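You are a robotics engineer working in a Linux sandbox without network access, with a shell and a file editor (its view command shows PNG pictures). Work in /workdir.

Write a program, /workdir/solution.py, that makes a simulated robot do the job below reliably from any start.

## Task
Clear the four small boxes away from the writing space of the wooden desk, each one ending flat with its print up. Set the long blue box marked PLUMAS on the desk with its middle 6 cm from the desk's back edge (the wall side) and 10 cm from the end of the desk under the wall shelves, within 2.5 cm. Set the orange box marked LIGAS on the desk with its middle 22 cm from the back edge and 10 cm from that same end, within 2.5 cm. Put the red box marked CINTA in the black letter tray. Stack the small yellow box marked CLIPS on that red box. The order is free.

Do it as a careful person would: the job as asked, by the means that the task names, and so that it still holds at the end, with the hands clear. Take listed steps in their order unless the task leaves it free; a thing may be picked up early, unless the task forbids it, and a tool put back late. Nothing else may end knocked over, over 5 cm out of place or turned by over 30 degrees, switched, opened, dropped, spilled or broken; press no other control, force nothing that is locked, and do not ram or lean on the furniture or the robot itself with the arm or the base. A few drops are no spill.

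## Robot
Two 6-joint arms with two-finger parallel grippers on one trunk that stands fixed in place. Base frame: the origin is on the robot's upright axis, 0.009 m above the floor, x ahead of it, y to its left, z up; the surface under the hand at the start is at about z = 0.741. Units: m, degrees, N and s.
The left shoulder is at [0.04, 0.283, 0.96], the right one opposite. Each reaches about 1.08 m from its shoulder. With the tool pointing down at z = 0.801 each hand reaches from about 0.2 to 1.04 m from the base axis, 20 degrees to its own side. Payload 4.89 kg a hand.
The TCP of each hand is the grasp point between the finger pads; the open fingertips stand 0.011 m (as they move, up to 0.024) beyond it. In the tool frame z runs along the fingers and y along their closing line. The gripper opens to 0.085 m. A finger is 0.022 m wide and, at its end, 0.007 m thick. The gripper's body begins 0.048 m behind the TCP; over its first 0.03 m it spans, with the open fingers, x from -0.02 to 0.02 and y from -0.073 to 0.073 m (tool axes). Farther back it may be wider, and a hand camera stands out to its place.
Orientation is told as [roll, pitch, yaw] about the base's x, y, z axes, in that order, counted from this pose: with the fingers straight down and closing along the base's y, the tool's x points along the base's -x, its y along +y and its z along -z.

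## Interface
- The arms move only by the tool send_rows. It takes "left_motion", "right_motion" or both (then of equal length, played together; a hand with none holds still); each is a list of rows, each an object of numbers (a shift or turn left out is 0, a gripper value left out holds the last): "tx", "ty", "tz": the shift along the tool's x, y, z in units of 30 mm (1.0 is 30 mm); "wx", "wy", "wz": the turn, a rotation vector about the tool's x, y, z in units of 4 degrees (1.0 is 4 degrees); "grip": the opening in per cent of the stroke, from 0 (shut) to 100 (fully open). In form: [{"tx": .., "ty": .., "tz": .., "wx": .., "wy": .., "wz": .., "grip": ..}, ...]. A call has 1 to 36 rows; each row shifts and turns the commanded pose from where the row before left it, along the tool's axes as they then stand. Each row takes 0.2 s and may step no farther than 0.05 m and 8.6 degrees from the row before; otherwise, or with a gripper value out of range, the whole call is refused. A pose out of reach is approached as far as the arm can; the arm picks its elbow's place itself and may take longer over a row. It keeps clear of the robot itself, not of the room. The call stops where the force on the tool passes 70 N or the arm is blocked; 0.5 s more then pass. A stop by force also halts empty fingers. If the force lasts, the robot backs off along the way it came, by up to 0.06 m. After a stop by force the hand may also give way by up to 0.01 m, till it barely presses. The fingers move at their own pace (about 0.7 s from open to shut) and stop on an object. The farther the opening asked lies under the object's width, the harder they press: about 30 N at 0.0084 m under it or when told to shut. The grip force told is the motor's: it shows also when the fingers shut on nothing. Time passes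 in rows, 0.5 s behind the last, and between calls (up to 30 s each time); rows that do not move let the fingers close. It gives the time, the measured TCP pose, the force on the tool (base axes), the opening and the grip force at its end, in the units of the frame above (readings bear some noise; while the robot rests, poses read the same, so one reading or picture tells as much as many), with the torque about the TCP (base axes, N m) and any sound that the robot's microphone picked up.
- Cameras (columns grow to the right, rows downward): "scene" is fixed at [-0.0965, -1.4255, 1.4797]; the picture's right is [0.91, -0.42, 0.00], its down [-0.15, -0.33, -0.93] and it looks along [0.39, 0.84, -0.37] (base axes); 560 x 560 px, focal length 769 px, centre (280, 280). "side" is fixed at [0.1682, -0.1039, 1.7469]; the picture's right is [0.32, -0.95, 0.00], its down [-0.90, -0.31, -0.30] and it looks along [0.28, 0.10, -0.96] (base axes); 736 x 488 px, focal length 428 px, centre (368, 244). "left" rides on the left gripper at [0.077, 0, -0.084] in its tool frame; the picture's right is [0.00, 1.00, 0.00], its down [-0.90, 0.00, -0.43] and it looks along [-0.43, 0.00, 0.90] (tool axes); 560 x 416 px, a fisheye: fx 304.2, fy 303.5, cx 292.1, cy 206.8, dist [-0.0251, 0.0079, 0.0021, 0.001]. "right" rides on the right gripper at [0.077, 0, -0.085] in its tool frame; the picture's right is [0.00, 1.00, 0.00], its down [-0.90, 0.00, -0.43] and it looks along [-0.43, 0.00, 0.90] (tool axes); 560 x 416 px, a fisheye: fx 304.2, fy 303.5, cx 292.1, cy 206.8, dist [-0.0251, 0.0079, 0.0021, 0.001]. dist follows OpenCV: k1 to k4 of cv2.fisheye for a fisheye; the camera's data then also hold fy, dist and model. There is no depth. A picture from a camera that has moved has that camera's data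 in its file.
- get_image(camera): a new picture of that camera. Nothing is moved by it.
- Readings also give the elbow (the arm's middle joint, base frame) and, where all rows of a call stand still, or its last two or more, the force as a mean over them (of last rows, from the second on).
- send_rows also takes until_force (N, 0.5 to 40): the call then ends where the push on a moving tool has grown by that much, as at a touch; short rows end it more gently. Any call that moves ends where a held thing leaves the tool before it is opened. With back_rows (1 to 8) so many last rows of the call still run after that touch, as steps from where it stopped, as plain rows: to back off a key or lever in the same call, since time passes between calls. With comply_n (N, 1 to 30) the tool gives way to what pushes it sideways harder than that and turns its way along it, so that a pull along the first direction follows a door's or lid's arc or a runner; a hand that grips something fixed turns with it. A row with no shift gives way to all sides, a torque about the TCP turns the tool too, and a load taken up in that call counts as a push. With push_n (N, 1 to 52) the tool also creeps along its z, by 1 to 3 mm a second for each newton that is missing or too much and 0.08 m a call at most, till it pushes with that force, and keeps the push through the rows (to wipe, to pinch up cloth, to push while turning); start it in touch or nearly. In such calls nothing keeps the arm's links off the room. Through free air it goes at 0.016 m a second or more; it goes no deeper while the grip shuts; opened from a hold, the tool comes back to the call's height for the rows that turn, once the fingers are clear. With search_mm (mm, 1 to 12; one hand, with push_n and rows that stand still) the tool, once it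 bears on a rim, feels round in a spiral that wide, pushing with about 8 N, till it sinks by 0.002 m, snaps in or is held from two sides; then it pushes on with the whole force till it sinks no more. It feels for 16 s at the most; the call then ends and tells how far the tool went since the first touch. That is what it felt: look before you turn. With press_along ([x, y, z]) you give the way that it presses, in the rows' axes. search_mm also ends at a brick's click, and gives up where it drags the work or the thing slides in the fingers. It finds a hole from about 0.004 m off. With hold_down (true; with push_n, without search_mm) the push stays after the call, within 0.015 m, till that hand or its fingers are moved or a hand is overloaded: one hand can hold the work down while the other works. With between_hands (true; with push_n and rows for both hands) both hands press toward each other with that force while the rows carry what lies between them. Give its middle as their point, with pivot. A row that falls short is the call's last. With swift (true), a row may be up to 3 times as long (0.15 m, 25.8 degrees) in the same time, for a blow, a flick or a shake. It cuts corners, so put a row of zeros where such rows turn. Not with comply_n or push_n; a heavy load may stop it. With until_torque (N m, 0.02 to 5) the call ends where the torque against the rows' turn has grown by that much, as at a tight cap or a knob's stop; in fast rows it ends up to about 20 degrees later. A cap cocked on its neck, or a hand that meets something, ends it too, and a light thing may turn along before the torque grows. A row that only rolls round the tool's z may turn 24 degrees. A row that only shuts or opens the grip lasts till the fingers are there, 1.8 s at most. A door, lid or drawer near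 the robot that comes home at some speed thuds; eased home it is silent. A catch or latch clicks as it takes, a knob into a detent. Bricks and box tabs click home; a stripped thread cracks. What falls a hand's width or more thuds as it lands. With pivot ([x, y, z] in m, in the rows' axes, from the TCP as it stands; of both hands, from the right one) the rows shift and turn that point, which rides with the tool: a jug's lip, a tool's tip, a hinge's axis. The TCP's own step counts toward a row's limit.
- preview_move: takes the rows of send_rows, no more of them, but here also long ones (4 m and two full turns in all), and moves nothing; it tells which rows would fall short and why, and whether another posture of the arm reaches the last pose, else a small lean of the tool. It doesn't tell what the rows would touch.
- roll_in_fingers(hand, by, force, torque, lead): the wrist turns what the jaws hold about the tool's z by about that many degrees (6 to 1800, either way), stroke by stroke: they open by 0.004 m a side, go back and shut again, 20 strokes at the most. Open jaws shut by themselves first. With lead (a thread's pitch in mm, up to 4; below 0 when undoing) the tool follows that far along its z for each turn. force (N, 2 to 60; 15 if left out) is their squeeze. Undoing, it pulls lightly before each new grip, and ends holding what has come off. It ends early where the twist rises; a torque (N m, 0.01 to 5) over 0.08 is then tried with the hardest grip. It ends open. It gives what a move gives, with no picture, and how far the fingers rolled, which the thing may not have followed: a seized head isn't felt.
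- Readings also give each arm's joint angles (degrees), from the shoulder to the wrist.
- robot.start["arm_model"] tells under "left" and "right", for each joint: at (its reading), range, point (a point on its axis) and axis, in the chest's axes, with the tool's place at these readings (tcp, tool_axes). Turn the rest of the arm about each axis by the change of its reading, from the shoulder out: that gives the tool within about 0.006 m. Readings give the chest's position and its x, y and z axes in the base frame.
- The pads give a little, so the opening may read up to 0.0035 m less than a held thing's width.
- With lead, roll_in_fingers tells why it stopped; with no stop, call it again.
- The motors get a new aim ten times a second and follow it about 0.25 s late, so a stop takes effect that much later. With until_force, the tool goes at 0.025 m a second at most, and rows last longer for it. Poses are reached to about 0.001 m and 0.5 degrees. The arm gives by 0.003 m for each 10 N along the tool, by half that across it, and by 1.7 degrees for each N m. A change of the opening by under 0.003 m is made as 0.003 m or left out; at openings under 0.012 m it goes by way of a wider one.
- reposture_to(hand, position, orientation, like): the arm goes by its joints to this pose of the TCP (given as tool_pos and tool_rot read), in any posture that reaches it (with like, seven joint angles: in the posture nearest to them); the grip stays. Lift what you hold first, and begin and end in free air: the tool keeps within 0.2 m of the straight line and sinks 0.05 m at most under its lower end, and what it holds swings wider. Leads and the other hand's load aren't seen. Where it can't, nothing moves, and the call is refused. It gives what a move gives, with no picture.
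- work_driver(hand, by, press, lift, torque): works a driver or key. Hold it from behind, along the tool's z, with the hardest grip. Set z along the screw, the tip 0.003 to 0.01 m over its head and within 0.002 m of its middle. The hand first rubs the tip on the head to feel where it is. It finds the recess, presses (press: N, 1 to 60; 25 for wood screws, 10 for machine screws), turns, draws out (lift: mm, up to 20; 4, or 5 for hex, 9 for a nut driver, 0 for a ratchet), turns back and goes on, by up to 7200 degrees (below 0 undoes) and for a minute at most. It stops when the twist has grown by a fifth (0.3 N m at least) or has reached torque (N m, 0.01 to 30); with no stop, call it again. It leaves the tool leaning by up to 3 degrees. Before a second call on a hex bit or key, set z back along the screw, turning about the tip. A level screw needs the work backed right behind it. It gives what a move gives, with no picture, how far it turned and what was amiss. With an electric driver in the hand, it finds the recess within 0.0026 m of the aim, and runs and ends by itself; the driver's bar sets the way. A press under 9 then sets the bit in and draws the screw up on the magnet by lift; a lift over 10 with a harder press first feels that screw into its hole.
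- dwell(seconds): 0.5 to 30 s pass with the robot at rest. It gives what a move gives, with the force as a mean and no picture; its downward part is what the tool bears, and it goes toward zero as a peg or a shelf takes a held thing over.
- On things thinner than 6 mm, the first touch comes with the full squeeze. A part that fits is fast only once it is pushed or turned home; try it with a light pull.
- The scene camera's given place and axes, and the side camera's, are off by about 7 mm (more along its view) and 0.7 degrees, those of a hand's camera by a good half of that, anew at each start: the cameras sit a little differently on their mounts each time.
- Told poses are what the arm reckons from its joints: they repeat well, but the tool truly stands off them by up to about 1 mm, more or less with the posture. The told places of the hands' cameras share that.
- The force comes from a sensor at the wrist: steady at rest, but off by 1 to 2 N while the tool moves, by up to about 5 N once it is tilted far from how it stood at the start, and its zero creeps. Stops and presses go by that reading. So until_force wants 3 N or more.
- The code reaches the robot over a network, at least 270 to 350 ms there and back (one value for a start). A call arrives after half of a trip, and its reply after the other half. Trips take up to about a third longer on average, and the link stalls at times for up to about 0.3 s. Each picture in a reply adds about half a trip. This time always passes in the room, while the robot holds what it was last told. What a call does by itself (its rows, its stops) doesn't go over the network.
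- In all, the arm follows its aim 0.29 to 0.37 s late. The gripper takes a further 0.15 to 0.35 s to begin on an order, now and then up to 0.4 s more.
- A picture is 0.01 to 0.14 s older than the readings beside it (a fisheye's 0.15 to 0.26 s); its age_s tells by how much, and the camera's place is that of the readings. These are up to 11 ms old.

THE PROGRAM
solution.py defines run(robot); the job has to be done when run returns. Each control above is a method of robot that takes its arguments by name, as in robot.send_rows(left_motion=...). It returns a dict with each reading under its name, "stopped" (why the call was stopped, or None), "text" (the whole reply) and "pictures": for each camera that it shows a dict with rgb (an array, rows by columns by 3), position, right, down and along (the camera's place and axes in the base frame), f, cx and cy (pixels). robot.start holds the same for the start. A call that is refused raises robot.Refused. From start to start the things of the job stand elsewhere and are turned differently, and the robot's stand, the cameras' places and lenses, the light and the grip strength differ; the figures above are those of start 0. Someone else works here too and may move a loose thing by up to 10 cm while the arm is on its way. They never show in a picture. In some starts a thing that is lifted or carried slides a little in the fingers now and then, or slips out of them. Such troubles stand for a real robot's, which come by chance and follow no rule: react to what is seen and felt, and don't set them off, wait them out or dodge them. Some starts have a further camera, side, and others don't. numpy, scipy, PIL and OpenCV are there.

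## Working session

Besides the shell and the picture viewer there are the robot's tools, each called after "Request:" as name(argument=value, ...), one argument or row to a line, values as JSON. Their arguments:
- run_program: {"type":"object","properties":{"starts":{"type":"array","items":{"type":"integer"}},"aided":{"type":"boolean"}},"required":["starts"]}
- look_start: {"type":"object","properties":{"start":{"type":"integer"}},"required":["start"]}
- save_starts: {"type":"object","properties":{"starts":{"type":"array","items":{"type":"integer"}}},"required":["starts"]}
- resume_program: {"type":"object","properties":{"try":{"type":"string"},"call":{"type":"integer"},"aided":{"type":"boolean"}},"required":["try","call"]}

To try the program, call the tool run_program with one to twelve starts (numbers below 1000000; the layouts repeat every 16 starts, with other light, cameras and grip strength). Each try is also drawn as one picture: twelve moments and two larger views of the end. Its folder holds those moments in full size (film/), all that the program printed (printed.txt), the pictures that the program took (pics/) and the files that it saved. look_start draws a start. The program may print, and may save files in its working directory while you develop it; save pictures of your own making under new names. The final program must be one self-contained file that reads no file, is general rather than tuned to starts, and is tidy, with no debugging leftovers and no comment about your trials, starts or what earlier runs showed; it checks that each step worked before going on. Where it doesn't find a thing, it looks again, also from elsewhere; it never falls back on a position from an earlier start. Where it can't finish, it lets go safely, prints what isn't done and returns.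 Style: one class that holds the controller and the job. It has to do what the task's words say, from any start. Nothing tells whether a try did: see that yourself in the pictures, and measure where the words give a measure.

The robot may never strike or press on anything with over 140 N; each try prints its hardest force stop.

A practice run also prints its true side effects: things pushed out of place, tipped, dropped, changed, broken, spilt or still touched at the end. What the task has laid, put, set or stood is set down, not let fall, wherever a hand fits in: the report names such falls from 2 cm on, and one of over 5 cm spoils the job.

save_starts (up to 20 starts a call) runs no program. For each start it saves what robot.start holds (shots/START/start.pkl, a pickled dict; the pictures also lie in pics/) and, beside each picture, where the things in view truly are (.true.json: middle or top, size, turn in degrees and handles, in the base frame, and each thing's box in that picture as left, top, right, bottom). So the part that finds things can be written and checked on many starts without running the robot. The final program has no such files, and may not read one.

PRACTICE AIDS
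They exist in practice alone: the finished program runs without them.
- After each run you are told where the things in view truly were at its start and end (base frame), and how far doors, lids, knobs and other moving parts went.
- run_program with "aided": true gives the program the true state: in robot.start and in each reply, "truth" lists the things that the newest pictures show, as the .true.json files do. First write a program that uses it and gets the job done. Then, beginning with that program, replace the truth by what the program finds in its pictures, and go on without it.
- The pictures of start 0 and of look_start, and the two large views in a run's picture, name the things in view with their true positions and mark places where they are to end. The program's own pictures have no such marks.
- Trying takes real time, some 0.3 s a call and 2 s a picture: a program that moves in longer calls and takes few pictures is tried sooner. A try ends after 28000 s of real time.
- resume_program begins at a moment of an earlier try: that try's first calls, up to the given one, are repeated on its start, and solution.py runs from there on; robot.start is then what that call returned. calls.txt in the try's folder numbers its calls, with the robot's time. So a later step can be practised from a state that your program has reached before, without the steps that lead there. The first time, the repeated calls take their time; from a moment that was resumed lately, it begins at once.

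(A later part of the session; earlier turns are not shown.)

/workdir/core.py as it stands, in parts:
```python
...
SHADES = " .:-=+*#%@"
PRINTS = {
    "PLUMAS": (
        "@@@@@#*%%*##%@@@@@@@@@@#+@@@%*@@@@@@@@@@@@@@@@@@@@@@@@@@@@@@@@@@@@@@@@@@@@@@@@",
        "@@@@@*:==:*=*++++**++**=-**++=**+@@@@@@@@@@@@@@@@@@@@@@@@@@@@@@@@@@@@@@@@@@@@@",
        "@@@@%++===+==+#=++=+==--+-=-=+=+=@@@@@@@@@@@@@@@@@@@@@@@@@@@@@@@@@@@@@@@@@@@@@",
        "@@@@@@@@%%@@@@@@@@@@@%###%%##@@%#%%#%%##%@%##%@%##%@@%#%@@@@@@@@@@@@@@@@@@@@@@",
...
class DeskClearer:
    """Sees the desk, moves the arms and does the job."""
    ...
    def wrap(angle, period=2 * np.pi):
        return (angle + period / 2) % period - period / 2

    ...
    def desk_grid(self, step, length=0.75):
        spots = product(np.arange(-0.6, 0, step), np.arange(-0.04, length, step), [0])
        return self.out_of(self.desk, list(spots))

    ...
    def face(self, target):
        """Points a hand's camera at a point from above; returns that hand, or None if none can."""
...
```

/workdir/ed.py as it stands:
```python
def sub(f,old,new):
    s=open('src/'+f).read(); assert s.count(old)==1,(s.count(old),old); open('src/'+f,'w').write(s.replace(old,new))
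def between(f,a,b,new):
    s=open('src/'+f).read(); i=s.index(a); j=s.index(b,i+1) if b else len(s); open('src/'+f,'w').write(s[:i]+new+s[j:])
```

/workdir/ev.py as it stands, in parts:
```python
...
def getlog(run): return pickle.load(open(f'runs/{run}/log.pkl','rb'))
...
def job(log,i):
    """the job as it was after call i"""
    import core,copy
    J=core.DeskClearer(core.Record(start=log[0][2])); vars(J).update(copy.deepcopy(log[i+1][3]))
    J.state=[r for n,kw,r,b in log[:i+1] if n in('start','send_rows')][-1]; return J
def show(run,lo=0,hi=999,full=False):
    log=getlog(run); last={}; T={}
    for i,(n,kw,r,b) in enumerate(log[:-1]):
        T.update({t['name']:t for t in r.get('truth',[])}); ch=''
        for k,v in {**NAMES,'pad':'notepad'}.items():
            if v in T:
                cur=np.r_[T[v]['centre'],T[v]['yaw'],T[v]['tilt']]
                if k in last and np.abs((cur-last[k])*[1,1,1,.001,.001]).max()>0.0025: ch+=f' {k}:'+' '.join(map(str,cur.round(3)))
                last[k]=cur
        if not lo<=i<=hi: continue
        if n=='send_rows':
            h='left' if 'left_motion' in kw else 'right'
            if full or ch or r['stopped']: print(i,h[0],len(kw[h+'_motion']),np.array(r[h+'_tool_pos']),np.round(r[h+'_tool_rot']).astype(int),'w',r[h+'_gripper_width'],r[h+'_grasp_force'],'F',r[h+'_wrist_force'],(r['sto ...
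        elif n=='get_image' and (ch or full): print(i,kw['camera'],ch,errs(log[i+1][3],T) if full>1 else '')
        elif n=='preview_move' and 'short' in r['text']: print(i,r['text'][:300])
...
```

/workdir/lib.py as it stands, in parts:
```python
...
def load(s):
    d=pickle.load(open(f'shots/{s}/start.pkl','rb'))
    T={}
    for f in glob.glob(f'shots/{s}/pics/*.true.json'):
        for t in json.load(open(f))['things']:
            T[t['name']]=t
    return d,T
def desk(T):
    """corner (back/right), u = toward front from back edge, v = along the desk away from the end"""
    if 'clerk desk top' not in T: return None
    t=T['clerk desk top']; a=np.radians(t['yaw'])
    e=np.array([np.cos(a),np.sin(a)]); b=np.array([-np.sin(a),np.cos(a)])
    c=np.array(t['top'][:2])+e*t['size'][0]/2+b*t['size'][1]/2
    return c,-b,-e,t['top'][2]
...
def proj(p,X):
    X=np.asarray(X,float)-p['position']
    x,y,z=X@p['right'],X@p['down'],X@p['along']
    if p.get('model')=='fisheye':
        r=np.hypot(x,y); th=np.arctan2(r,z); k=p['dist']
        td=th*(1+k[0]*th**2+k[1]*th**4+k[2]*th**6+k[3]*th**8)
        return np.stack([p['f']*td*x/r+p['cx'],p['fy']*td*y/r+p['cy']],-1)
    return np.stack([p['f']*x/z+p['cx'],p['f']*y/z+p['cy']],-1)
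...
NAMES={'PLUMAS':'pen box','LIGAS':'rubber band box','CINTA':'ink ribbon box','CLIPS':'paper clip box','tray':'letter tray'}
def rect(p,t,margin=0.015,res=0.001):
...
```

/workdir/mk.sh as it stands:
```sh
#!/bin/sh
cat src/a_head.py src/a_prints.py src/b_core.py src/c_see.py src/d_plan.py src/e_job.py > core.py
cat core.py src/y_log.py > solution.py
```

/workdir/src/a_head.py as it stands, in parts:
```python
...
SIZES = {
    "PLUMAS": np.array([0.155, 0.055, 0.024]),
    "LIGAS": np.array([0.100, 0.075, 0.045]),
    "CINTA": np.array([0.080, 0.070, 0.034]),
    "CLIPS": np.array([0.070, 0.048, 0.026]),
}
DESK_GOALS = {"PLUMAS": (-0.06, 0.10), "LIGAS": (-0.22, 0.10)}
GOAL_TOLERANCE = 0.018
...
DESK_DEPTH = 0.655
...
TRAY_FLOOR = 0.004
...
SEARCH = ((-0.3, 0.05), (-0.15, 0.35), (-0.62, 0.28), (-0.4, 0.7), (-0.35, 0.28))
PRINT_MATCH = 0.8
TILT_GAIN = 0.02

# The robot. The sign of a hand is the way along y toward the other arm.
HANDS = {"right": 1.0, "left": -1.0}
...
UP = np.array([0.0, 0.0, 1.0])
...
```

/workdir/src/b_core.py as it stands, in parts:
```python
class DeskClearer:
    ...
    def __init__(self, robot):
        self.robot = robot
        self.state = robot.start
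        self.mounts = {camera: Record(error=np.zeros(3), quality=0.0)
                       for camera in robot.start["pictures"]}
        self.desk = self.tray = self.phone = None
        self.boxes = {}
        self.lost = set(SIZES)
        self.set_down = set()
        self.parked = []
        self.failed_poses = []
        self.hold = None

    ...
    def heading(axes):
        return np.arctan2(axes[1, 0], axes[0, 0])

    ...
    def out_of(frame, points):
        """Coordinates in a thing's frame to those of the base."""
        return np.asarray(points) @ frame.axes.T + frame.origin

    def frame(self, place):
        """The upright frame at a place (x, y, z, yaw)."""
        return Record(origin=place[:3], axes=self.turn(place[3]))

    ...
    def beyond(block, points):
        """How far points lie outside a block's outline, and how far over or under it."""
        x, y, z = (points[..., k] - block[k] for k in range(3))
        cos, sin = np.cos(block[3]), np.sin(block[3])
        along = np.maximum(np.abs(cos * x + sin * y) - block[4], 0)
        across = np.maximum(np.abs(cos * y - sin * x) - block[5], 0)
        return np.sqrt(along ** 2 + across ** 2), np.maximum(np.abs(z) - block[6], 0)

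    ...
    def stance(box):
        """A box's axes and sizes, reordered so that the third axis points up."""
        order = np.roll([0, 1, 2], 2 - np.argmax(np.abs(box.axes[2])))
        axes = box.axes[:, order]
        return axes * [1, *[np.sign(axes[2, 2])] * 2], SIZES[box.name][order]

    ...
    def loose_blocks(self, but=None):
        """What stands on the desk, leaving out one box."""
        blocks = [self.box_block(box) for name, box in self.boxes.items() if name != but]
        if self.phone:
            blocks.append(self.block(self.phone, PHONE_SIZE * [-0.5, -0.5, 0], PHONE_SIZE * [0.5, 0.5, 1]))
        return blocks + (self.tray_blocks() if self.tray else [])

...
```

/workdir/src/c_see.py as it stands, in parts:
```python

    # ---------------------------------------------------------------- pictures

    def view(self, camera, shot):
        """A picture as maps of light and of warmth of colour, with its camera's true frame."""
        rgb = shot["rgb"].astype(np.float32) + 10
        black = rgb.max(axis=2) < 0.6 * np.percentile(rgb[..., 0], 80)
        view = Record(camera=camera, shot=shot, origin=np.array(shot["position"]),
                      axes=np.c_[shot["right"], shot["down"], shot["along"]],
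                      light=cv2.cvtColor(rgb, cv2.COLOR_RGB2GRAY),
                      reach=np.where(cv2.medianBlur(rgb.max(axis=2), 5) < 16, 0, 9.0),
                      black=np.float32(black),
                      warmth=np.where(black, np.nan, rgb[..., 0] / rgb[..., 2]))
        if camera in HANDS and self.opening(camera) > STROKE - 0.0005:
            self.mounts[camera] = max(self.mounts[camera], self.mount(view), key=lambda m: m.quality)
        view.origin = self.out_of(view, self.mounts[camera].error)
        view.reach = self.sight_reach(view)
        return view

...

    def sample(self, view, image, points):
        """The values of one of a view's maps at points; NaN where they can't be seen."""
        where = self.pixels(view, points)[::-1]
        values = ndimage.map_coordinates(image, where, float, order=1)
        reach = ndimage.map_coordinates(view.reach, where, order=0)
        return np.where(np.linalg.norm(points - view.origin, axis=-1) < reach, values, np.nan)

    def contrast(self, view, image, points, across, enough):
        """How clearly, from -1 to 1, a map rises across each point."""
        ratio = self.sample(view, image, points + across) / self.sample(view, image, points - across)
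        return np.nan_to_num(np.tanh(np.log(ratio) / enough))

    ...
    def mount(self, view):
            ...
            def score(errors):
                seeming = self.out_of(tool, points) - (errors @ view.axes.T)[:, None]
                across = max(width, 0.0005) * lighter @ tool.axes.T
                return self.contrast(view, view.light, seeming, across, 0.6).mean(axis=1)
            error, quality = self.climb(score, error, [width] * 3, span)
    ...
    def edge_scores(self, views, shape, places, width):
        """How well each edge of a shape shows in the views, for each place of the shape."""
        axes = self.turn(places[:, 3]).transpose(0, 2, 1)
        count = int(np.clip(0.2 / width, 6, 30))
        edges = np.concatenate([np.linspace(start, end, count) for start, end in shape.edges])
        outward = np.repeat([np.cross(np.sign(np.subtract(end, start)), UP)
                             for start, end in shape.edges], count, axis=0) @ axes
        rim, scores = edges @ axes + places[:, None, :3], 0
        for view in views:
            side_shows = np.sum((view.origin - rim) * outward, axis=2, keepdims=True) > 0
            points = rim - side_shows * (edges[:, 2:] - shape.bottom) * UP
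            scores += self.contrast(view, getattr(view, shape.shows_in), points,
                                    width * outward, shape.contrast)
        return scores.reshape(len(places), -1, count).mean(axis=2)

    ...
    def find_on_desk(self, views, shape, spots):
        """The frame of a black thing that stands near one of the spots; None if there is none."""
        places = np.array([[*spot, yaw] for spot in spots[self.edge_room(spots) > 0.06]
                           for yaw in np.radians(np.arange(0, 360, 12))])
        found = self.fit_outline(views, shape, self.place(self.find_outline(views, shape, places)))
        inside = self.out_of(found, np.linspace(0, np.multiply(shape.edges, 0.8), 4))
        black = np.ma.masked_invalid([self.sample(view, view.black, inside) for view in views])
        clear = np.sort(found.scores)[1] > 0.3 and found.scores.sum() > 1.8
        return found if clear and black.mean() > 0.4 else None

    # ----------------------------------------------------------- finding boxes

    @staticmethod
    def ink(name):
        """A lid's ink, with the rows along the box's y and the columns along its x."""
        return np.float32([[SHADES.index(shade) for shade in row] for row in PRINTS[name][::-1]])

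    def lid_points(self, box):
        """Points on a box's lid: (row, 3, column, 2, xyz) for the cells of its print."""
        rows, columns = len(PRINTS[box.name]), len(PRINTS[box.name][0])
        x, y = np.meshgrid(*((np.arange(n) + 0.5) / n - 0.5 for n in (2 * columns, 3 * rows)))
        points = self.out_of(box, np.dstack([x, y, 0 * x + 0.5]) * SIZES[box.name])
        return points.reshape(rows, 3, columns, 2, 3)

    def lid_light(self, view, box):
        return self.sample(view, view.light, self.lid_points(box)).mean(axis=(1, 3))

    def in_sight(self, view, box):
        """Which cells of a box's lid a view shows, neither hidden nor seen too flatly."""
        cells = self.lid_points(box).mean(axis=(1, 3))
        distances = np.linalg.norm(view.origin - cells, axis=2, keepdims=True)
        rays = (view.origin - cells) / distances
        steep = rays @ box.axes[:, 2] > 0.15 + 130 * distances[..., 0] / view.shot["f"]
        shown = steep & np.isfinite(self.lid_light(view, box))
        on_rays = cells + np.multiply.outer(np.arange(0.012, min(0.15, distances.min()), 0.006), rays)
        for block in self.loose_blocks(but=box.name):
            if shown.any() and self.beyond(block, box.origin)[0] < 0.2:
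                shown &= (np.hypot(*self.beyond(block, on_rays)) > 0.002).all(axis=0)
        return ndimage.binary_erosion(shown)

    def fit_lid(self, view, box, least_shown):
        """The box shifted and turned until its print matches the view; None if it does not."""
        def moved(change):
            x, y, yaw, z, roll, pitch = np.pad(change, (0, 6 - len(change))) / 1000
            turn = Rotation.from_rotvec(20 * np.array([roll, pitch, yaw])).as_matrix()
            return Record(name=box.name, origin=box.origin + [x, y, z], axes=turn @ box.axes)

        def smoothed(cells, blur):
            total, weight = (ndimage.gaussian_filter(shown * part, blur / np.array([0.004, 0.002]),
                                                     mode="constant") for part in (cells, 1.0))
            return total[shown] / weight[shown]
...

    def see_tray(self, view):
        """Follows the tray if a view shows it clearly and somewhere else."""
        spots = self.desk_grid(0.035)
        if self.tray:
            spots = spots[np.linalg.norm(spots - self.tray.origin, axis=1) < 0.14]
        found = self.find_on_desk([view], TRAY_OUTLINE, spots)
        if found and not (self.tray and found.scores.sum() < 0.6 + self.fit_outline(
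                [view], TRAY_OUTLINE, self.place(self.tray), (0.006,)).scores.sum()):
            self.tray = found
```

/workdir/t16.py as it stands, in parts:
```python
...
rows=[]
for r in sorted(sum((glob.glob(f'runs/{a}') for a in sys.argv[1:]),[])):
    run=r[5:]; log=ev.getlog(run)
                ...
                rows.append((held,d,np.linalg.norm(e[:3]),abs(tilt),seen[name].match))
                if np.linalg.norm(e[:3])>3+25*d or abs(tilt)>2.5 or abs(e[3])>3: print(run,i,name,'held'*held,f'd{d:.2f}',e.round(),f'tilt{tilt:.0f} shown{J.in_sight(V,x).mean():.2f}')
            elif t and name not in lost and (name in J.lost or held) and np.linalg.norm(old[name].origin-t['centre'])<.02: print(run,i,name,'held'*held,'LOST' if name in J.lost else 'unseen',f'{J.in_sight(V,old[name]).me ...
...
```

View /workdir/pics/m.png

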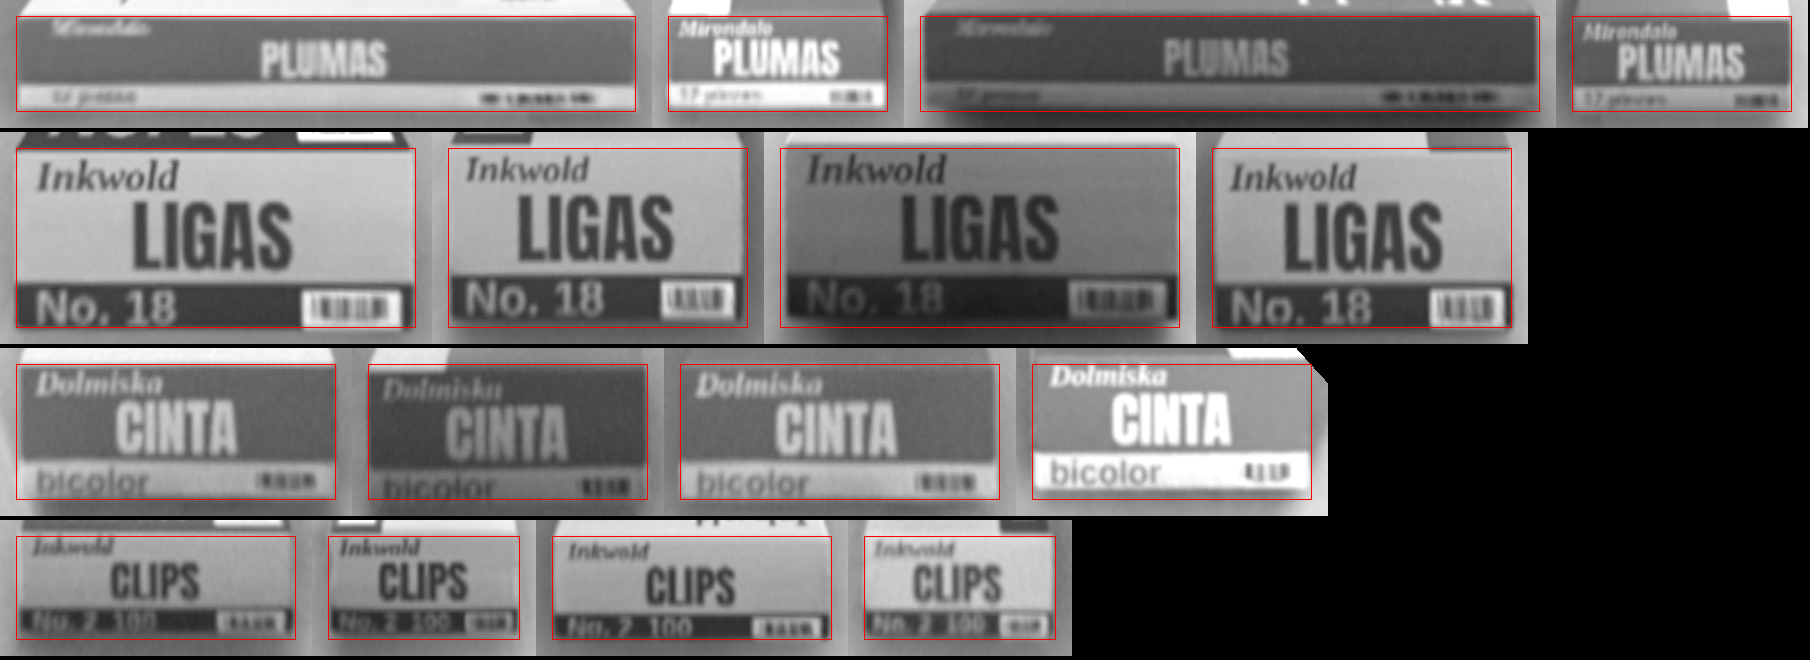

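```bash
cd /workdir && cp -r src src_v1 && python - <<'E'
from ed import *
between('c_see.py','    # ----------------------------------------------------------- finding boxes','    def see_tray','''    # ----------------------------------------------------------- finding boxes

    @staticmethod
    def printed(name, size, x, y):
        """The lightness of a face; a side has the lid's lines of lettering, shrunk to its height."""
        ink = np.float32([[SHADES.index(shade) for shade in row] for row in PRINTS[name][::-1]])
        shrink = size[0] / size[1] * SIZES[name][1] / SIZES[name][0]
        flush_left = np.minimum((x + 0.44) * shrink - 0.44, np.maximum(x, 0.18))
        x = np.where(np.abs(y) < 0.23, x * shrink, flush_left)
        cells = [(share + 0.5) * count - 0.5 for share, count in zip((y, x), ink.shape)]
        return -ndimage.map_coordinates(ink, cells, order=0, mode="nearest")

    def box_faces(self, name):
        """A box's lid, long side, short side and underside, each as a grid of cells."""
        faces = []
        for angles in ((0, 0), (90, 0), (90, 90), (180, 0)):
            axes = Rotation.from_euler("xz", angles, degrees=True).as_matrix()
            size, plain = np.abs(axes.T) @ SIZES[name], angles[0] == 180
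            extent = size + plain * np.array([0.024, 0.024, 0])
            columns, rows = round(extent[0] / 0.002), len(PRINTS[name]) + 6 * plain
            x, y = np.meshgrid(*((np.arange(n) + 0.5) / n - 0.5 for n in (2 * columns, 3 * rows)))
            points = np.dstack([x, y, 0 * x + 0.5]) * extent
            coloured = 9.0 * (np.abs(points) <= size / 2).all(axis=2)
            pattern = coloured if plain else self.printed(name, size, x, y)
            faces.append(Record(
                axes=axes, extent=extent, shows_in=HUES[name] if plain else "light",
                points=(points @ axes.T).reshape(rows, 3, columns, 2, 3),
                pattern=pattern.reshape(rows, 3, columns, 2).mean(axis=(1, 3))))
        return faces

    def top_face(self, box):
        up = box.axes[2]
        return self.faces[box.name][np.argmax([up[2], abs(up[1]), abs(up[0]), -up[2]])]

    def face_cells(self, view, box):
        """What a view shows in the cells of the face by which a box is recognised."""
        points = self.out_of(box, box.face.points)
        return self.sample(view, getattr(view, box.face.shows_in), points).mean(axis=(1, 3))

    def in_sight(self, view, box):
        """Which of those cells a view shows, neither hidden nor seen too flatly."""
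        cells = self.out_of(box, box.face.points.mean(axis=(1, 3)))
        distances = np.linalg.norm(view.origin - cells, axis=2, keepdims=True)
        rays = (view.origin - cells) / distances
        steep = rays @ box.axes @ box.face.axes[:, 2] > 0.15 + 130 * distances[..., 0] / view.shot["f"]
        shown = steep & np.isfinite(self.face_cells(view, box))
        on_rays = cells + np.multiply.outer(np.arange(0.012, min(0.15, distances.min()), 0.006), rays)
        for block in self.loose_blocks(but=box.name):
            if shown.any() and self.beyond(block, box.origin)[0] < 0.2:
                shown &= (np.hypot(*self.beyond(block, on_rays)) > 0.002).all(axis=0)
        return ndimage.binary_erosion(shown)

    @staticmethod
    def changed(record, **changes):
        return Record(**{**vars(record), **changes})

    def foot(self, box):
        """How high a box's lowest point is over the desk."""
        return box.origin[2] - np.abs(box.axes[2]) @ SIZES[box.name] / 2 - self.desk.origin[2]

    def fit_box(self, view, box, least_shown):
        """The box shifted and turned until its face matches the view; None if it does not."""
        def moved(change):
            x, y, yaw, z, roll, pitch = np.pad(change, (0, 6 - len(change))) / 1000
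            turn = Rotation.from_rotvec(20 * np.array([roll, pitch, yaw])).as_matrix()
            return self.changed(box, origin=box.origin + [x, y, z], axes=turn @ box.axes)

        def smoothed(cells, blur):
            spread = blur / box.face.extent[1::-1] * shown.shape
            total, weight = (ndimage.gaussian_filter(shown * part, spread, mode="constant")
                             for part in (cells, 1.0))
            return total[shown] / weight[shown]

        def pattern(cells, blur):
            cells = np.nan_to_num(cells, nan=128)
            cells = smoothed(cells, blur) - 0.8 * smoothed(cells, 0.015)
            return (cells - cells.mean()) / (cells.std() + 1e-6)

        guess, fits = box, []
        for blur, freedoms in ((0.003, 4), (0.0012, 4), (0.0012, 6)):
            shown = self.in_sight(view, box)
            if shown.mean() < least_shown:
                return None
            wanted = pattern(box.face.pattern, blur)
            fit = least_squares(lambda step: pattern(self.face_cells(view, moved(step)), blur) - wanted,
                                np.zeros(freedoms), x_scale=3, ftol=1e-3, max_nfev=20)
            box = self.changed(moved(fit.x), match=1 - np.mean(fit.fun ** 2) / 2)
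            fits.append(box)
        _, shifted, tilted = fits
        box = tilted if tilted.match > shifted.match + TILT_GAIN else shifted
        likely = np.linalg.norm(box.origin - guess.origin) < 0.07 and self.foot(box) > -0.025
        return box if likely and box.match > FAIR_MATCH else None

    def guesses(self, view, name, face, foot, step=0.0035):
        """Where a box might lie at that height with that face up, likeliest first."""
        def detail(image, cells):
            image = cv2.resize(np.float32(image), cells, interpolation=cv2.INTER_AREA)
            return ndimage.gaussian_filter(image, 0.6) - ndimage.gaussian_filter(image, 2.5)

        size, half = face.extent, 176
        middle = self.out_of(self.desk, [-DESK_DEPTH / 2, 0.4, foot + size[2] / 2])
        x, y = np.meshgrid(*[(np.arange(-2 * half, 2 * half) - 0.5) * step / 2] * 2)
        plan = self.sample(view, getattr(view, face.shows_in),
                           middle + np.dstack([x, y, 0 * x + size[2] / 2]))
        plan = detail(np.nan_to_num(plan, nan=150), [2 * half] * 2)
        pattern = detail(face.pattern, np.round(size[:2] / step).astype(int))[1:-1, 1:-1]
        guesses = []
        for yaw in np.arange(0, 2 * np.pi, 0.01 / size[0]):
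            spin = cv2.getRotationMatrix2D([half] * 2, np.degrees(yaw), 1)
            turned = cv2.warpAffine(plan, spin, plan.shape)
            likeness = cv2.matchTemplate(turned, pattern, cv2.TM_CCORR_NORMED)
            strength = cv2.matchTemplate(turned, pattern, cv2.TM_CCORR) / np.sum(5 * pattern ** 2)
            scores = np.minimum(likeness, strength)
            for peak in np.argwhere(scores >= np.maximum(cv2.dilate(scores, np.ones((7, 7))), 0.45)):
                offset = np.r_[(peak + (np.array(pattern.shape) - 1) / 2 - half)[::-1] * step, 0]
                guesses.append(Record(name=name, face=face, origin=middle + self.turn(yaw) @ offset,
                                      axes=self.turn(yaw) @ face.axes.T, match=scores[tuple(peak)]))
        return sorted(guesses, key=lambda guess: -guess.match)

    def best_fit(self, view, guesses, least_shown):
        """The guess that matches the view best once it is fitted; None if none does."""
        fits = []
        for box in filter(None, (self.fit_box(view, guess, least_shown) for guess in guesses)):
            fits.append(box)
            if box.match > SURE_MATCH:
                break
        return max(fits, key=lambda fit: fit.match, default=None)

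    def follow_box(self, view, box):
        """Finds a box again where it was, or sunk from there; None if it is not there."""
        guesses = (self.changed(box, origin=box.origin - sunk * UP)
                   for sunk in np.arange(0, np.clip(self.foot(box), 0.001, 0.03), 0.005))
        near = np.linalg.norm(box.origin - view.origin) < 0.18
        return self.best_fit(view, guesses, 0.2 if near else 0.35)

    def find_box(self, view, name):
        """Searches a whole view for a box with any face up; None if it does not show."""
        stances = [(face, 0) for face in self.faces[name]]
        if name == "CLIPS":
            stances.insert(1, (self.faces[name][0], TRAY_FLOOR + SIZES["CINTA"][2]))
        guesses = (guess for stance in stances for guess in self.guesses(view, name, *stance)[:3])
        return self.best_fit(view, guesses, 0.5)

    def settled(self, view, box):
        """The box set exactly on what is under it, if it was seen to lie about level on that."""
        tops = [block[2] + block[6] - self.desk.origin[2] for block in self.loose_blocks(but=box.name)
                if self.beyond(block, box.origin)[0] == 0 and block[2] + block[6] < box.origin[2]]
        axes, _ = self.stance(box)
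        level = self.changed(box, axes=self.turn(self.heading(axes)) @ axes.T @ box.axes)
        gap = self.foot(level) - max([0, *tops])
        doubt = 0.004 + 0.03 * np.sum((box.origin - view.origin) ** 2)
        if gap > doubt or axes[2, 2] < np.cos(12 * doubt):
            return box
        return self.changed(level, origin=box.origin - gap * UP)

    def see_boxes(self, view):
        """Brings the boxes up to date with a hand's view and returns those that were seen."""
        seen = {}
        for name in reversed(SIZES):
            box = None
            if name not in self.lost:
                box = self.follow_box(view, self.boxes[name])
                if not box and self.in_sight(view, self.boxes[name]).mean() < 0.4:
                    continue
            box = box or self.find_box(view, name)
            self.lost.add(name)
            if box:
                self.lost.remove(name)
                seen[name], self.boxes[name] = box, self.settled(view, box)
        return seen

''')
sub('a_head.py','PRINT_MATCH = 0.8\nTILT_GAIN = 0.02\n','FAIR_MATCH = 0.8\nSURE_MATCH = 0.93\nTILT_GAIN = 0.015\n')
sub('a_head.py','DESK_GOALS = ','HUES = {"PLUMAS": "blue", "LIGAS": "yellow", "CINTA": "red", "CLIPS": "yellow"}\nDESK_GOALS = ')
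sub('b_core.py','        self.boxes = {}\n','        self.faces = {name: self.box_faces(name) for name in SIZES}\n        self.boxes = {}\n')
between('c_see.py','        """A picture as maps of light','        if camera in HANDS and self.opening','''        """A picture as maps of light and of colours, with its camera's true frame."""
        rgb = shot["rgb"].astype(np.float32) + 10
        red, green, blue = np.moveaxis(rgb, 2, 0)
        black = rgb.max(axis=2) < 0.6 * np.percentile(red, 80)
        view = Record(camera=camera, shot=shot, origin=np.array(shot["position"]),
                      axes=np.c_[shot["right"], shot["down"], shot["along"]],
                      reach=np.where(cv2.medianBlur(rgb.max(axis=2), 5) < 16, 0, 9.0),
                      light=cv2.cvtColor(rgb, cv2.COLOR_RGB2GRAY), black=np.float32(black),
                      warmth=np.where(black, np.nan, red / blue),
                      red=40 * red / green, yellow=40 * green / blue, blue=40 * blue / red)
''')
E
./mk.sh; python - <<'E'
s=open('/workdir/ev.py').read()
s=s.replace("    J.state=[r for","    for n,x in J.boxes.items():\n        if not hasattr(x,'face'): x.face=J.faces[n][0]\n    J.state=[r for")
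open('/workdir/ev.py','w').write(s)
E
cat > t21.py <<'E'
# find_box on logged pictures, for every box: true, false and missed finds
from dbg import *
import sys,time
cv2.setNumThreads(1); every=int(sys.argv[1]); N=0; t0=time.time(); good=[]
for r in sorted(sum((glob.glob(f'runs/{a}') for a in sys.argv[2:]),[])):
    run=r[5:]; log=ev.getlog(run); done=[]; k=0
    for i,(n,kw,rep,b) in enumerate(log[:-1]):
        if n!='get_image' or kw['camera'] not in HANDS or not b['desk']: continue
        c=kw['camera']; p=rep['pictures'][c]
        if any(np.linalg.norm(np.subtract(p['position'],q))<.02 for q in done): continue
        done.append(p['position']); k+=1; J=ev.job(log,i); V=J.view(c,p); T={t['name']:t for t in rep['truth']}
        for name in SIZES:
            t=T.get(NAMES[name]); tum=t and t['tilt']>15
            if not tum and k%every: continue
            x=J.find_box(V,name); N+=1; d=np.linalg.norm(t['centre']-V.origin) if t else 0
            if not x:
                if tum and d<.55: print(run,i,name,'missed',t['tilt'],f'd{d:.2f}',proj(p,t['centre']).round())
                continue
            tilt=np.degrees(np.arccos(np.clip(x.axes[2,2],-1,1))); y=J.settled(V,x); e=np.linalg.norm(y.origin-t['centre'])*1000 if t else 999
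            bad=e>20 or abs(tilt-t['tilt'])>15
            if not bad: good.append(x.match)
            if bad or tum: print(run,i,name,'FALSE' if bad else 'ok',f'd{d:.2f} e{e:.0f} tilt{tilt:.0f}/{t and t["tilt"]} m{x.match:.2f} foot{J.foot(x)*1000:.0f} sh{J.in_sight(V,x).mean():.2f}')
print(N,(time.time()-t0)/N,len(good),np.percentile(good,[0,1,5,20,50]))
E
(python t21.py 4 '012_start[047]' > o1.txt & python t21.py 4 '012_start9' '012_start1?' > o2.txt; wait); cat o1.txt o2.txt | cut -c10-
```

```text
0 28 CINTA ok d0.17 e2 tilt90/90 m0.96 foot0 sh0.71
0 31 CINTA ok d0.21 e2 tilt90/90 m0.96 foot-1 sh0.84
0 35 CINTA ok d0.46 e2 tilt90/90 m0.94 foot-5 sh0.84
0 39 CINTA ok d0.48 e5 tilt90/90 m0.93 foot-1 sh0.84
0 43 PLUMAS FALSE d0.56 e394 tilt82/0 m0.94 foot20 sh0.65
0 43 CINTA ok d0.36 e3 tilt90/90 m0.95 foot-6 sh0.68
0 46 CINTA FALSE d0.53 e27 tilt6/90 m0.93 foot0 sh0.84
0 51 CINTA FALSE d0.34 e323 tilt90/90 m0.86 foot29 sh0.84
0 54 CINTA FALSE d0.34 e333 tilt90/90 m0.86 foot5 sh0.84
0 56 CINTA FALSE d0.35 e340 tilt90/90 m0.86 foot1 sh0.84
0 60 CINTA FALSE d0.37 e360 tilt90/90 m0.89 foot2 sh0.74
0 65 CINTA FALSE d0.36 e349 tilt90/90 m0.88 foot13 sh0.80
0 68 CINTA missed 90 d0.34 [-79.  62.]
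0 71 CINTA missed 90 d0.33 [-121.   79.]
0 74 CINTA missed 90 d0.32 [-191.   89.]
0 78 CINTA missed 90 d0.36 [389. 400.]
0 83 CINTA FALSE d0.38 e344 tilt97/90 m0.88 foot2 sh0.83
0 88 CINTA ok d0.16 e2 tilt90/90 m0.95 foot-1 sh0.84
0 93 CINTA ok d0.39 e2 tilt90/90 m0.95 foot-2 sh0.84
4 38 CINTA ok d0.18 e4 tilt90/90 m0.99 foot1 sh0.71
4 41 CINTA ok d0.21 e4 tilt90/90 m0.96 foot-0 sh0.84
4 45 CINTA ok d0.48 e5 tilt90/90 m0.92 foot-5 sh0.84
4 48 CINTA ok d0.43 e4 tilt90/90 m0.93 foot-1 sh0.84
4 52 CINTA ok d0.38 e5 tilt90/90 m0.94 foot-5 sh0.71
4 55 CINTA missed 90 d0.52 [282. 320.]
4 58 CINTA ok d0.58 e9 tilt90/90 m0.93 foot-9 sh0.84
4 61 CINTA ok d0.37 e4 tilt90/90 m0.95 foot-2 sh0.84
4 63 CINTA FALSE d0.46 e61 tilt66/90 m0.83 foot40 sh0.58
4 65 CINTA ok d0.24 e6 tilt90/90 m0.94 foot2 sh0.70
4 75 CINTA FALSE d0.37 e317 tilt117/90 m0.88 foot15 sh0.84
4 78 CINTA FALSE d0.36 e304 tilt91/90 m0.82 foot-5 sh0.81
4 80 CINTA missed 90 d0.35 [ 86. 431.]
4 84 CINTA missed 90 d0.39 [560. 381.]
4 121 CINTA missed 90 d0.32 [191. 339.]
4 124 CINTA missed 90 d0.30 [179. 368.]
4 126 CINTA missed 90 d0.28 [171. 398.]
4 129 CINTA missed 90 d0.25 [418. 365.]
4 165 CINTA missed 90 d0.30 [  9. 122.]
4 168 CINTA missed 90 d0.28 [-23. 134.]
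4 171 CINTA missed 90 d0.26 [-76. 155.]
4 175 CINTA missed 90 d0.45 [  34. -324.]
4 180 CINTA missed 90 d0.46 [  64. -277.]
4 180 CLIPS FALSE d0.52 e514 tilt103/0 m0.83 foot34 sh0.67
4 214 CINTA missed 90 d0.53 [ 152. -122.]
4 217 CINTA missed 90 d0.49 [ 135. -141.]
4 223 CINTA FALSE d0.25 e267 tilt98/90 m0.88 foot4 sh0.76
4 230 CINTA FALSE d0.26 e279 tilt90/90 m0.86 foot21 sh0.84
7 25 CINTA ok d0.16 e0 tilt90/90 m0.95 foot-2 sh0.84
7 28 CINTA ok d0.19 e0 tilt90/90 m0.96 foot-4 sh0.84
7 32 CINTA ok d0.48 e4 tilt90/90 m0.93 foot-6 sh0.84
7 34 CINTA ok d0.39 e3 tilt95/90 m0.94 foot-2 sh0.84
7 37 PLUMAS FALSE d0.47 e220 tilt60/0 m0.94 foot-5 sh0.80
7 37 CINTA ok d0.40 e5 tilt90/90 m0.96 foot-3 sh0.84
7 43 CINTA FALSE d0.67 e53 tilt169/90 m0.93 foot-22 sh0.76
7 46 CINTA ok d0.40 e11 tilt85/90 m0.93 foot3 sh0.84
7 59 CINTA FALSE d0.25 e172 tilt91/90 m0.83 foot6 sh0.84
7 62 CINTA missed 90 d0.22 [564. 249.]
7 64 CINTA missed 90 d0.20 [607. 288.]
7 68 CINTA missed 90 d0.28 [-26. 152.]
7 72 CINTA missed 90 d0.30 [ -2. 132.]
7 94 CINTA ok d0.47 e2 tilt90/90 m0.94 foot-5 sh0.84
7 105 CINTA missed 90 d0.38 [604. 236.]
7 108 CINTA missed 90 d0.36 [629. 257.]
7 144 PLUMAS FALSE d0.59 e753 tilt90/0 m0.85 foot-12 sh0.84
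7 144 CINTA missed 90 d0.35 [582. 264.]
7 147 CINTA missed 90 d0.33 [605. 292.]
7 150 CINTA missed 90 d0.32 [641. 332.]
7 154 CINTA ok d0.14 e5 tilt89/90 m0.94 foot0 sh0.59
7 156 CINTA FALSE d0.18 e207 tilt90/90 m0.93 foot8 sh0.63
7 161 CINTA FALSE d0.20 e205 tilt90/90 m0.93 foot20 sh0.65
2601508956024 52 [0.923 0.924 0.929 0.938 0.963]
11 44 CINTA FALSE d0.00 e999 tilt180/None m0.96 foot-15 sh0.88
11 55 PLUMAS FALSE d0.00 e999 tilt0/None m0.99 foot-3 sh0.84
11 55 LIGAS FALSE d0.00 e999 tilt0/None m0.98 foot-4 sh0.86
11 55 CINTA FALSE d0.00 e999 tilt180/None m0.97 foot-18 sh0.88
11 55 CLIPS FALSE d0.00 e999 tilt0/None m0.99 foot-2 sh0.79
11 77 CINTA missed 180 d0.36 [589. 321.]
11 114 CINTA missed 180 d0.43 [73.  1.]
11 117 CINTA missed 180 d0.40 [53. -7.]
11 120 CINTA missed 180 d0.36 [ 17. -17.]
15 41 PLUMAS FALSE d0.74 e838 tilt90/0 m0.82 foot-14 sh0.82
15 108 CLIPS missed 31 d0.18 [303. 261.]
15 111 CLIPS missed 31 d0.20 [302. 233.]
15 115 CLIPS missed 31 d0.46 [278. 146.]
15 120 CLIPS FALSE d0.63 e392 tilt73/31 m0.80 foot7 sh0.08
15 125 CLIPS ok d0.39 e2 tilt32/31 m0.97 foot5 sh0.79
15 128 CLIPS missed 31 d0.20 [288. 200.]
15 131 CLIPS missed 31 d0.16 [289. 227.]
15 133 CLIPS missed 31 d0.13 [289. 268.]
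9 29 LIGAS FALSE d0.00 e999 tilt0/None m0.99 foot2 sh0.86
9 29 CINTA FALSE d0.00 e999 tilt180/None m1.00 foot-4 sh0.72
9 42 CINTA FALSE d0.00 e999 tilt180/None m0.99 foot-7 sh0.65
9 53 PLUMAS FALSE d0.00 e999 tilt0/None m0.99 foot1 sh0.84
9 53 LIGAS FALSE d0.00 e999 tilt0/None m0.98 foot3 sh0.86
9 53 CLIPS FALSE d0.00 e999 tilt0/None m0.99 foot4 sh0.79
9 74 PLUMAS FALSE d0.00 e999 tilt0/None m0.94 foot18 sh0.52
9 74 CLIPS FALSE d0.00 e999 tilt90/None m0.80 foot19 sh0.75
825515008741 25 [0.944 0.944 0.947 0.958 0.978]
```

```bash
cd /workdir && python - <<'E' 2>/dev/null
from dbg import *
import colorsys
out={n:[] for n in [*SIZES,'desk']}
def add(n,im):
    hsv=cv2.cvtColor(np.float32(im)+10,cv2.COLOR_RGB2HSV).reshape(-1,3); m=hsv[:,1]>=np.percentile(hsv[:,1],65); out[n].append((np.median((hsv[m,0]+60)%360-60),np.median(hsv[m,1])))
for s in range(80):
    d,T=load(s)
    for c,p in d['pictures'].items():
        for n in SIZES:
            im,ok=rect(p,T[NAMES[n]],-.003)
            if ok==1 and c!='scene' and np.percentile(im.max(2),40)>110: add(n,im)
for r in sorted(glob.glob('runs/01[01]_*')):
    log=ev.getlog(r[5:])
    for i,(n,kw,rep,b) in enumerate(log[:-1]):
        if n=='get_image' and kw['camera'] in HANDS:
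            p=rep['pictures'][kw['camera']]
            for n,x in log[i+1][3]['boxes'].items():
                if n not in b['boxes'] or np.any(b['boxes'][n].origin!=x.origin):
                    im,ok=rect(p,dict(centre=x.origin,size=SIZES[n],yaw=np.degrees(DeskClearer.heading(x.axes))),-.003)
                    if ok>.9: add(n,im)
for n in SIZES: print(n,len(out[n]),np.percentile(out[n],[0,1,5,50,95,99,100],axis=0).T.round(2))
E
```

```text
PLUMAS 361 [[209.11 210.5  211.97 213.93 216.   217.11 219.16]
 [  0.33   0.38   0.47   0.57   0.61   0.64   0.65]]
LIGAS 296 [[30.24 32.2  33.65 39.4  44.5  46.5  49.88]
 [ 0.45  0.54  0.58  0.68  0.73  0.74  0.74]]
CINTA 389 [[ 4.03  5.08  5.87  7.69 10.   11.36 13.5 ]
 [ 0.29  0.43  0.51  0.63  0.69  0.7   0.72]]
CLIPS 370 [[42.86 47.15 48.62 53.67 59.06 60.24 63.28]
 [ 0.43  0.49  0.55  0.67  0.74  0.75  0.76]]
```

```bash
cd /workdir && python - <<'E'
from ed import *
sub('a_head.py','HUES = {"PLUMAS": "blue", "LIGAS": "yellow", "CINTA": "red", "CLIPS": "yellow"}','HUES = {"PLUMAS": 3.73, "LIGAS": 0.69, "CINTA": 0.13, "CLIPS": 0.94}')
sub('a_head.py','FAIR_MATCH = 0.8\nSURE_MATCH = 0.93\n','FAIR_MATCH, GOOD_MATCH, SURE_MATCH = 0.8, 0.88, 0.95\n')
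between('c_see.py','        """A picture as maps of light','        if camera in HANDS and self.opening','''        """A picture as maps of light and of colours, with its camera's true frame."""
        rgb = shot["rgb"].astype(np.float32) + 10
        hue, saturation, value = cv2.split(cv2.cvtColor(rgb, cv2.COLOR_RGB2HSV))
        black = value < 0.6 * np.percentile(rgb[..., 0], 80)
        maps = {"light": cv2.cvtColor(rgb, cv2.COLOR_RGB2GRAY), "black": np.float32(black),
                "warmth": np.where(black, np.nan, rgb[..., 0] / rgb[..., 2])}
        for name in HUES:
            off = self.wrap(np.radians(hue) - HUES[name])
            maps[name] = 200 * saturation * np.maximum(1 - (off / 0.35) ** 2, 0)
        view = Record(camera=camera, shot=shot, maps=maps, origin=np.array(shot["position"]),
                      axes=np.c_[shot["right"], shot["down"], shot["along"]],
                      reach=np.where(cv2.medianBlur(value, 5) < 16, 0, 9.0))
''')
s=open('src/c_see.py').read()
for a,b in (('def sample(self, view, image, points)','def sample(self, view, kind, points)'),('map_coordinates(image, where','map_coordinates(view.maps[kind], where'),('def contrast(self, view, image,','def contrast(self, view, kind,'),('self.sample(view, image, ','self.sample(view, kind, '),('view.light','"light"'),('view.black','"black"'),('getattr(view, box.face.shows_in)','box.face.shows_in'),('getattr(view, shape.shows_in), points,\n                                    width','shape.shows_in, points, width'),('HUES[name] if plain','name if plain')):
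    assert a in s,a; s=s.replace(a,b)
open('src/c_see.py','w').write(s)
between('c_see.py','    def face_cells','    def in_sight','''    def face_cells(self, view, box, kind):
        """What a map shows in the cells of the face by which a box is recognised."""
        return self.sample(view, kind, self.out_of(box, box.face.points)).mean(axis=(1, 3))

''')
sub('c_see.py','np.isfinite(self.face_cells(view, box))','np.isfinite(self.face_cells(view, box, "light"))')
between('c_see.py','        def smoothed(cells, blur):','    def settled','''        def smoothed(cells, width):
            spread = width / box.face.extent[1::-1] * shown.shape
            total, weight = (ndimage.gaussian_filter(shown * part, spread, mode="constant")
                             for part in (np.nan_to_num(cells, nan=100), 1.0))
            return total[shown] / weight[shown]

        def detail(cells):
            cells = smoothed(cells, blur) - 0.8 * smoothed(cells, 0.015)
            return (cells - cells.mean()) / (cells.std() + 1e-6)

        def misfit(change):
            return detail(self.face_cells(view, moved(change), box.face.shows_in)) - wanted

        guess, fits = box, []
        for blur, freedoms in ((0.003, 4), (0.0012, 4), (0.0012, 6)):
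            shown = self.in_sight(view, box)
            if (shown.mean() < least_shown
                    or np.percentile(self.face_cells(view, box, box.name)[shown], 80) < 50):
                return None
            wanted = detail(box.face.pattern)
            fit = least_squares(misfit, np.zeros(freedoms), x_scale=3, ftol=1e-3, max_nfev=20)
            box = self.changed(moved(fit.x), match=1 - np.mean(fit.fun ** 2) / 2)
            fits.append(box)
        _, shifted, tilted = fits
        box = tilted if tilted.match > shifted.match + TILT_GAIN else shifted
        likely = np.linalg.norm(box.origin - guess.origin) < 0.07 and self.foot(box) > -0.025
        return box if likely else None

    def guesses(self, view, name, face, plane, half, step=0.0035):
        """Where a box might lie with a face in a plane, up to `half` steps from its origin."""
        def detail(image, cells):
            image = cv2.resize(np.float32(image), cells, interpolation=cv2.INTER_AREA)
            return ndimage.gaussian_filter(image, 0.6) - ndimage.gaussian_filter(image, 2.5)

        x, y = np.meshgrid(*[(np.arange(-2 * half, 2 * half) - 0.5) * step / 2] * 2)
        plan = self.sample(view, face.shows_in, self.out_of(plane, np.dstack([x, y, 0 * x])))
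        plan = detail(np.nan_to_num(plan, nan=100), [2 * half] * 2)
        pattern = detail(face.pattern, np.round(face.extent[:2] / step).astype(int))[1:-1, 1:-1]
        guesses = []
        for yaw in np.arange(0, 2 * np.pi, 0.01 / face.extent[0]):
            spin = cv2.getRotationMatrix2D([half] * 2, np.degrees(yaw), 1)
            turned, axes = cv2.warpAffine(plan, spin, plan.shape), plane.axes @ self.turn(yaw)
            likeness = cv2.matchTemplate(turned, pattern, cv2.TM_CCORR_NORMED)
            strength = cv2.matchTemplate(turned, pattern, cv2.TM_CCORR) / np.sum(5 * pattern ** 2)
            scores = np.minimum(likeness, strength)
            for peak in np.argwhere(scores >= np.maximum(cv2.dilate(scores, np.ones((7, 7))), 0.45)):
                across, along = (peak + (np.array(pattern.shape) - 1) / 2 - half) * step
                guesses.append(Record(
                    name=name, face=face, match=scores[tuple(peak)], axes=axes @ face.axes.T,
                    origin=plane.origin + axes @ [along, across, -face.extent[2] / 2]))
        return guesses

    def likely_guesses(self, view, name):
        """The best guesses for a box: print up, then on its other faces, then leaning."""
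        def level(face, foot=0):
            middle = self.out_of(self.desk, [-DESK_DEPTH / 2, 0.4, foot + face.extent[2]])
            return [(face, Record(origin=middle, axes=np.eye(3)), 176)]

        faces, spots = self.faces[name], self.desk_grid(0.015) + 0.04 * UP
        around = np.array(list(product((-0.015, 0, 0.015), (-0.015, 0, 0.015), [0])))
        colour = np.nansum(self.sample(view, name, spots[:, None] + around), axis=1)
        slopes = Rotation.from_euler("xz", [(0.6, k * np.pi / 4) for k in range(8)]).as_matrix()
        planes = [Record(origin=spots[np.argmax(colour)], axes=slope) for slope in slopes]
        searches = [level(face) for face in faces] + [product([face], planes, [36]) for face in faces]
        if name == "CLIPS":
            searches.insert(1, level(faces[0], TRAY_FLOOR + SIZES["CINTA"][2]))
        for search in searches:
            guesses = [guess for where in search for guess in self.guesses(view, name, *where)]
            yield from sorted(guesses, key=lambda guess: -guess.match)[:3]

    def best_fit(self, view, guesses, least_shown, least_match):
        """The guess that matches the view best once it is fitted; None if none matches."""
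        best = None
        for box in filter(None, (self.fit_box(view, guess, least_shown) for guess in guesses)):
            if box.match > (best.match if best else least_match):
                best = box
            if box.match > SURE_MATCH:
                break
        return best

    def follow_box(self, view, box):
        """Finds a box again where it was, or sunk from there; None if it is not there."""
        guesses = (self.changed(box, origin=box.origin - sunk * UP)
                   for sunk in np.arange(0, np.clip(self.foot(box), 0.001, 0.03), 0.005))
        near = np.linalg.norm(box.origin - view.origin) < 0.18
        return self.best_fit(view, guesses, 0.2 if near else 0.35, FAIR_MATCH)

    def find_box(self, view, name):
        """Searches a whole view for a box; None if it does not show."""
        return self.best_fit(view, self.likely_guesses(view, name), 0.5, GOOD_MATCH)

''')
sub('c_see.py','matches the view; None if it does not."""','matches the view; None if it is not there."""')
E
./mk.sh; python - <<'E'
s=open('/workdir/t21.py').read()
s=s.replace("done=[]; k=0","done=[]; k=0; T={}").replace("        if n!='get_image' or","        T.update({t['name']:t for t in rep.get('truth',[])})\n        if n!='get_image' or").replace("; T={t['name']:t for t in rep['truth']}","")
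s=s.replace("if tum and d<.55:","if tum and d<.55 and np.all(np.abs(proj(p,t['centre'])-[280,160])<[240,130]):").replace("if bad or tum:","if bad or (tum and t['tilt']!=90):")
open('/workdir/t21.py','w').write(s)
E
(python t21.py 4 '012_start[047]' > o1.txt & python t21.py 4 '012_start9' '012_start1?' > o2.txt; wait); cat o1.txt o2.txt | sed s/012_start//
```

```text
0 35 CINTA FALSE d0.46 e17 tilt110/90 m0.94 foot-4 sh0.84
0 46 CINTA FALSE d0.53 e27 tilt6/90 m0.93 foot0 sh0.84
4 63 CINTA missed 90 d0.46 [388. 265.]
7 32 CINTA FALSE d0.48 e23 tilt84/90 m0.94 foot-2 sh0.84
7 43 CINTA FALSE d0.67 e38 tilt168/90 m0.90 foot-14 sh0.74
7 72 CINTA FALSE d0.30 e59 tilt121/90 m0.89 foot-23 sh0.83
138 1.4387400616770205 53 [0.909 0.916 0.928 0.946 0.961]
11 30 CINTA FALSE d0.12 e119 tilt180/0 m1.00 foot-4 sh0.73
11 44 CINTA FALSE d0.34 e122 tilt180/0 m0.93 foot-3 sh0.88
11 55 CINTA FALSE d0.39 e121 tilt180/0 m0.94 foot-8 sh0.88
15 108 CLIPS FALSE d0.18 e28 tilt73/31 m0.90 foot-19 sh0.70
15 111 CLIPS ok d0.20 e4 tilt36/31 m0.92 foot3 sh0.76
15 115 CLIPS ok d0.46 e9 tilt30/31 m0.93 foot-3 sh0.79
15 120 CLIPS ok d0.63 e13 tilt34/31 m0.95 foot-0 sh0.79
15 125 CLIPS ok d0.39 e2 tilt32/31 m0.97 foot5 sh0.79
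15 128 CLIPS ok d0.20 e8 tilt34/31 m0.98 foot11 sh0.79
15 131 CLIPS ok d0.16 e2 tilt31/31 m0.99 foot5 sh0.79
15 133 CLIPS ok d0.13 e1 tilt31/31 m0.97 foot5 sh0.79
9 29 CINTA FALSE d0.12 e122 tilt180/0 m1.00 foot-2 sh0.72
9 42 CINTA FALSE d0.26 e122 tilt180/0 m0.99 foot3 sh0.64
9 74 PLUMAS FALSE d0.56 e543 tilt2/0 m0.95 foot14 sh0.53
95 1.3298695840333636 38 [0.924 0.927 0.942 0.957 0.98 ]
```

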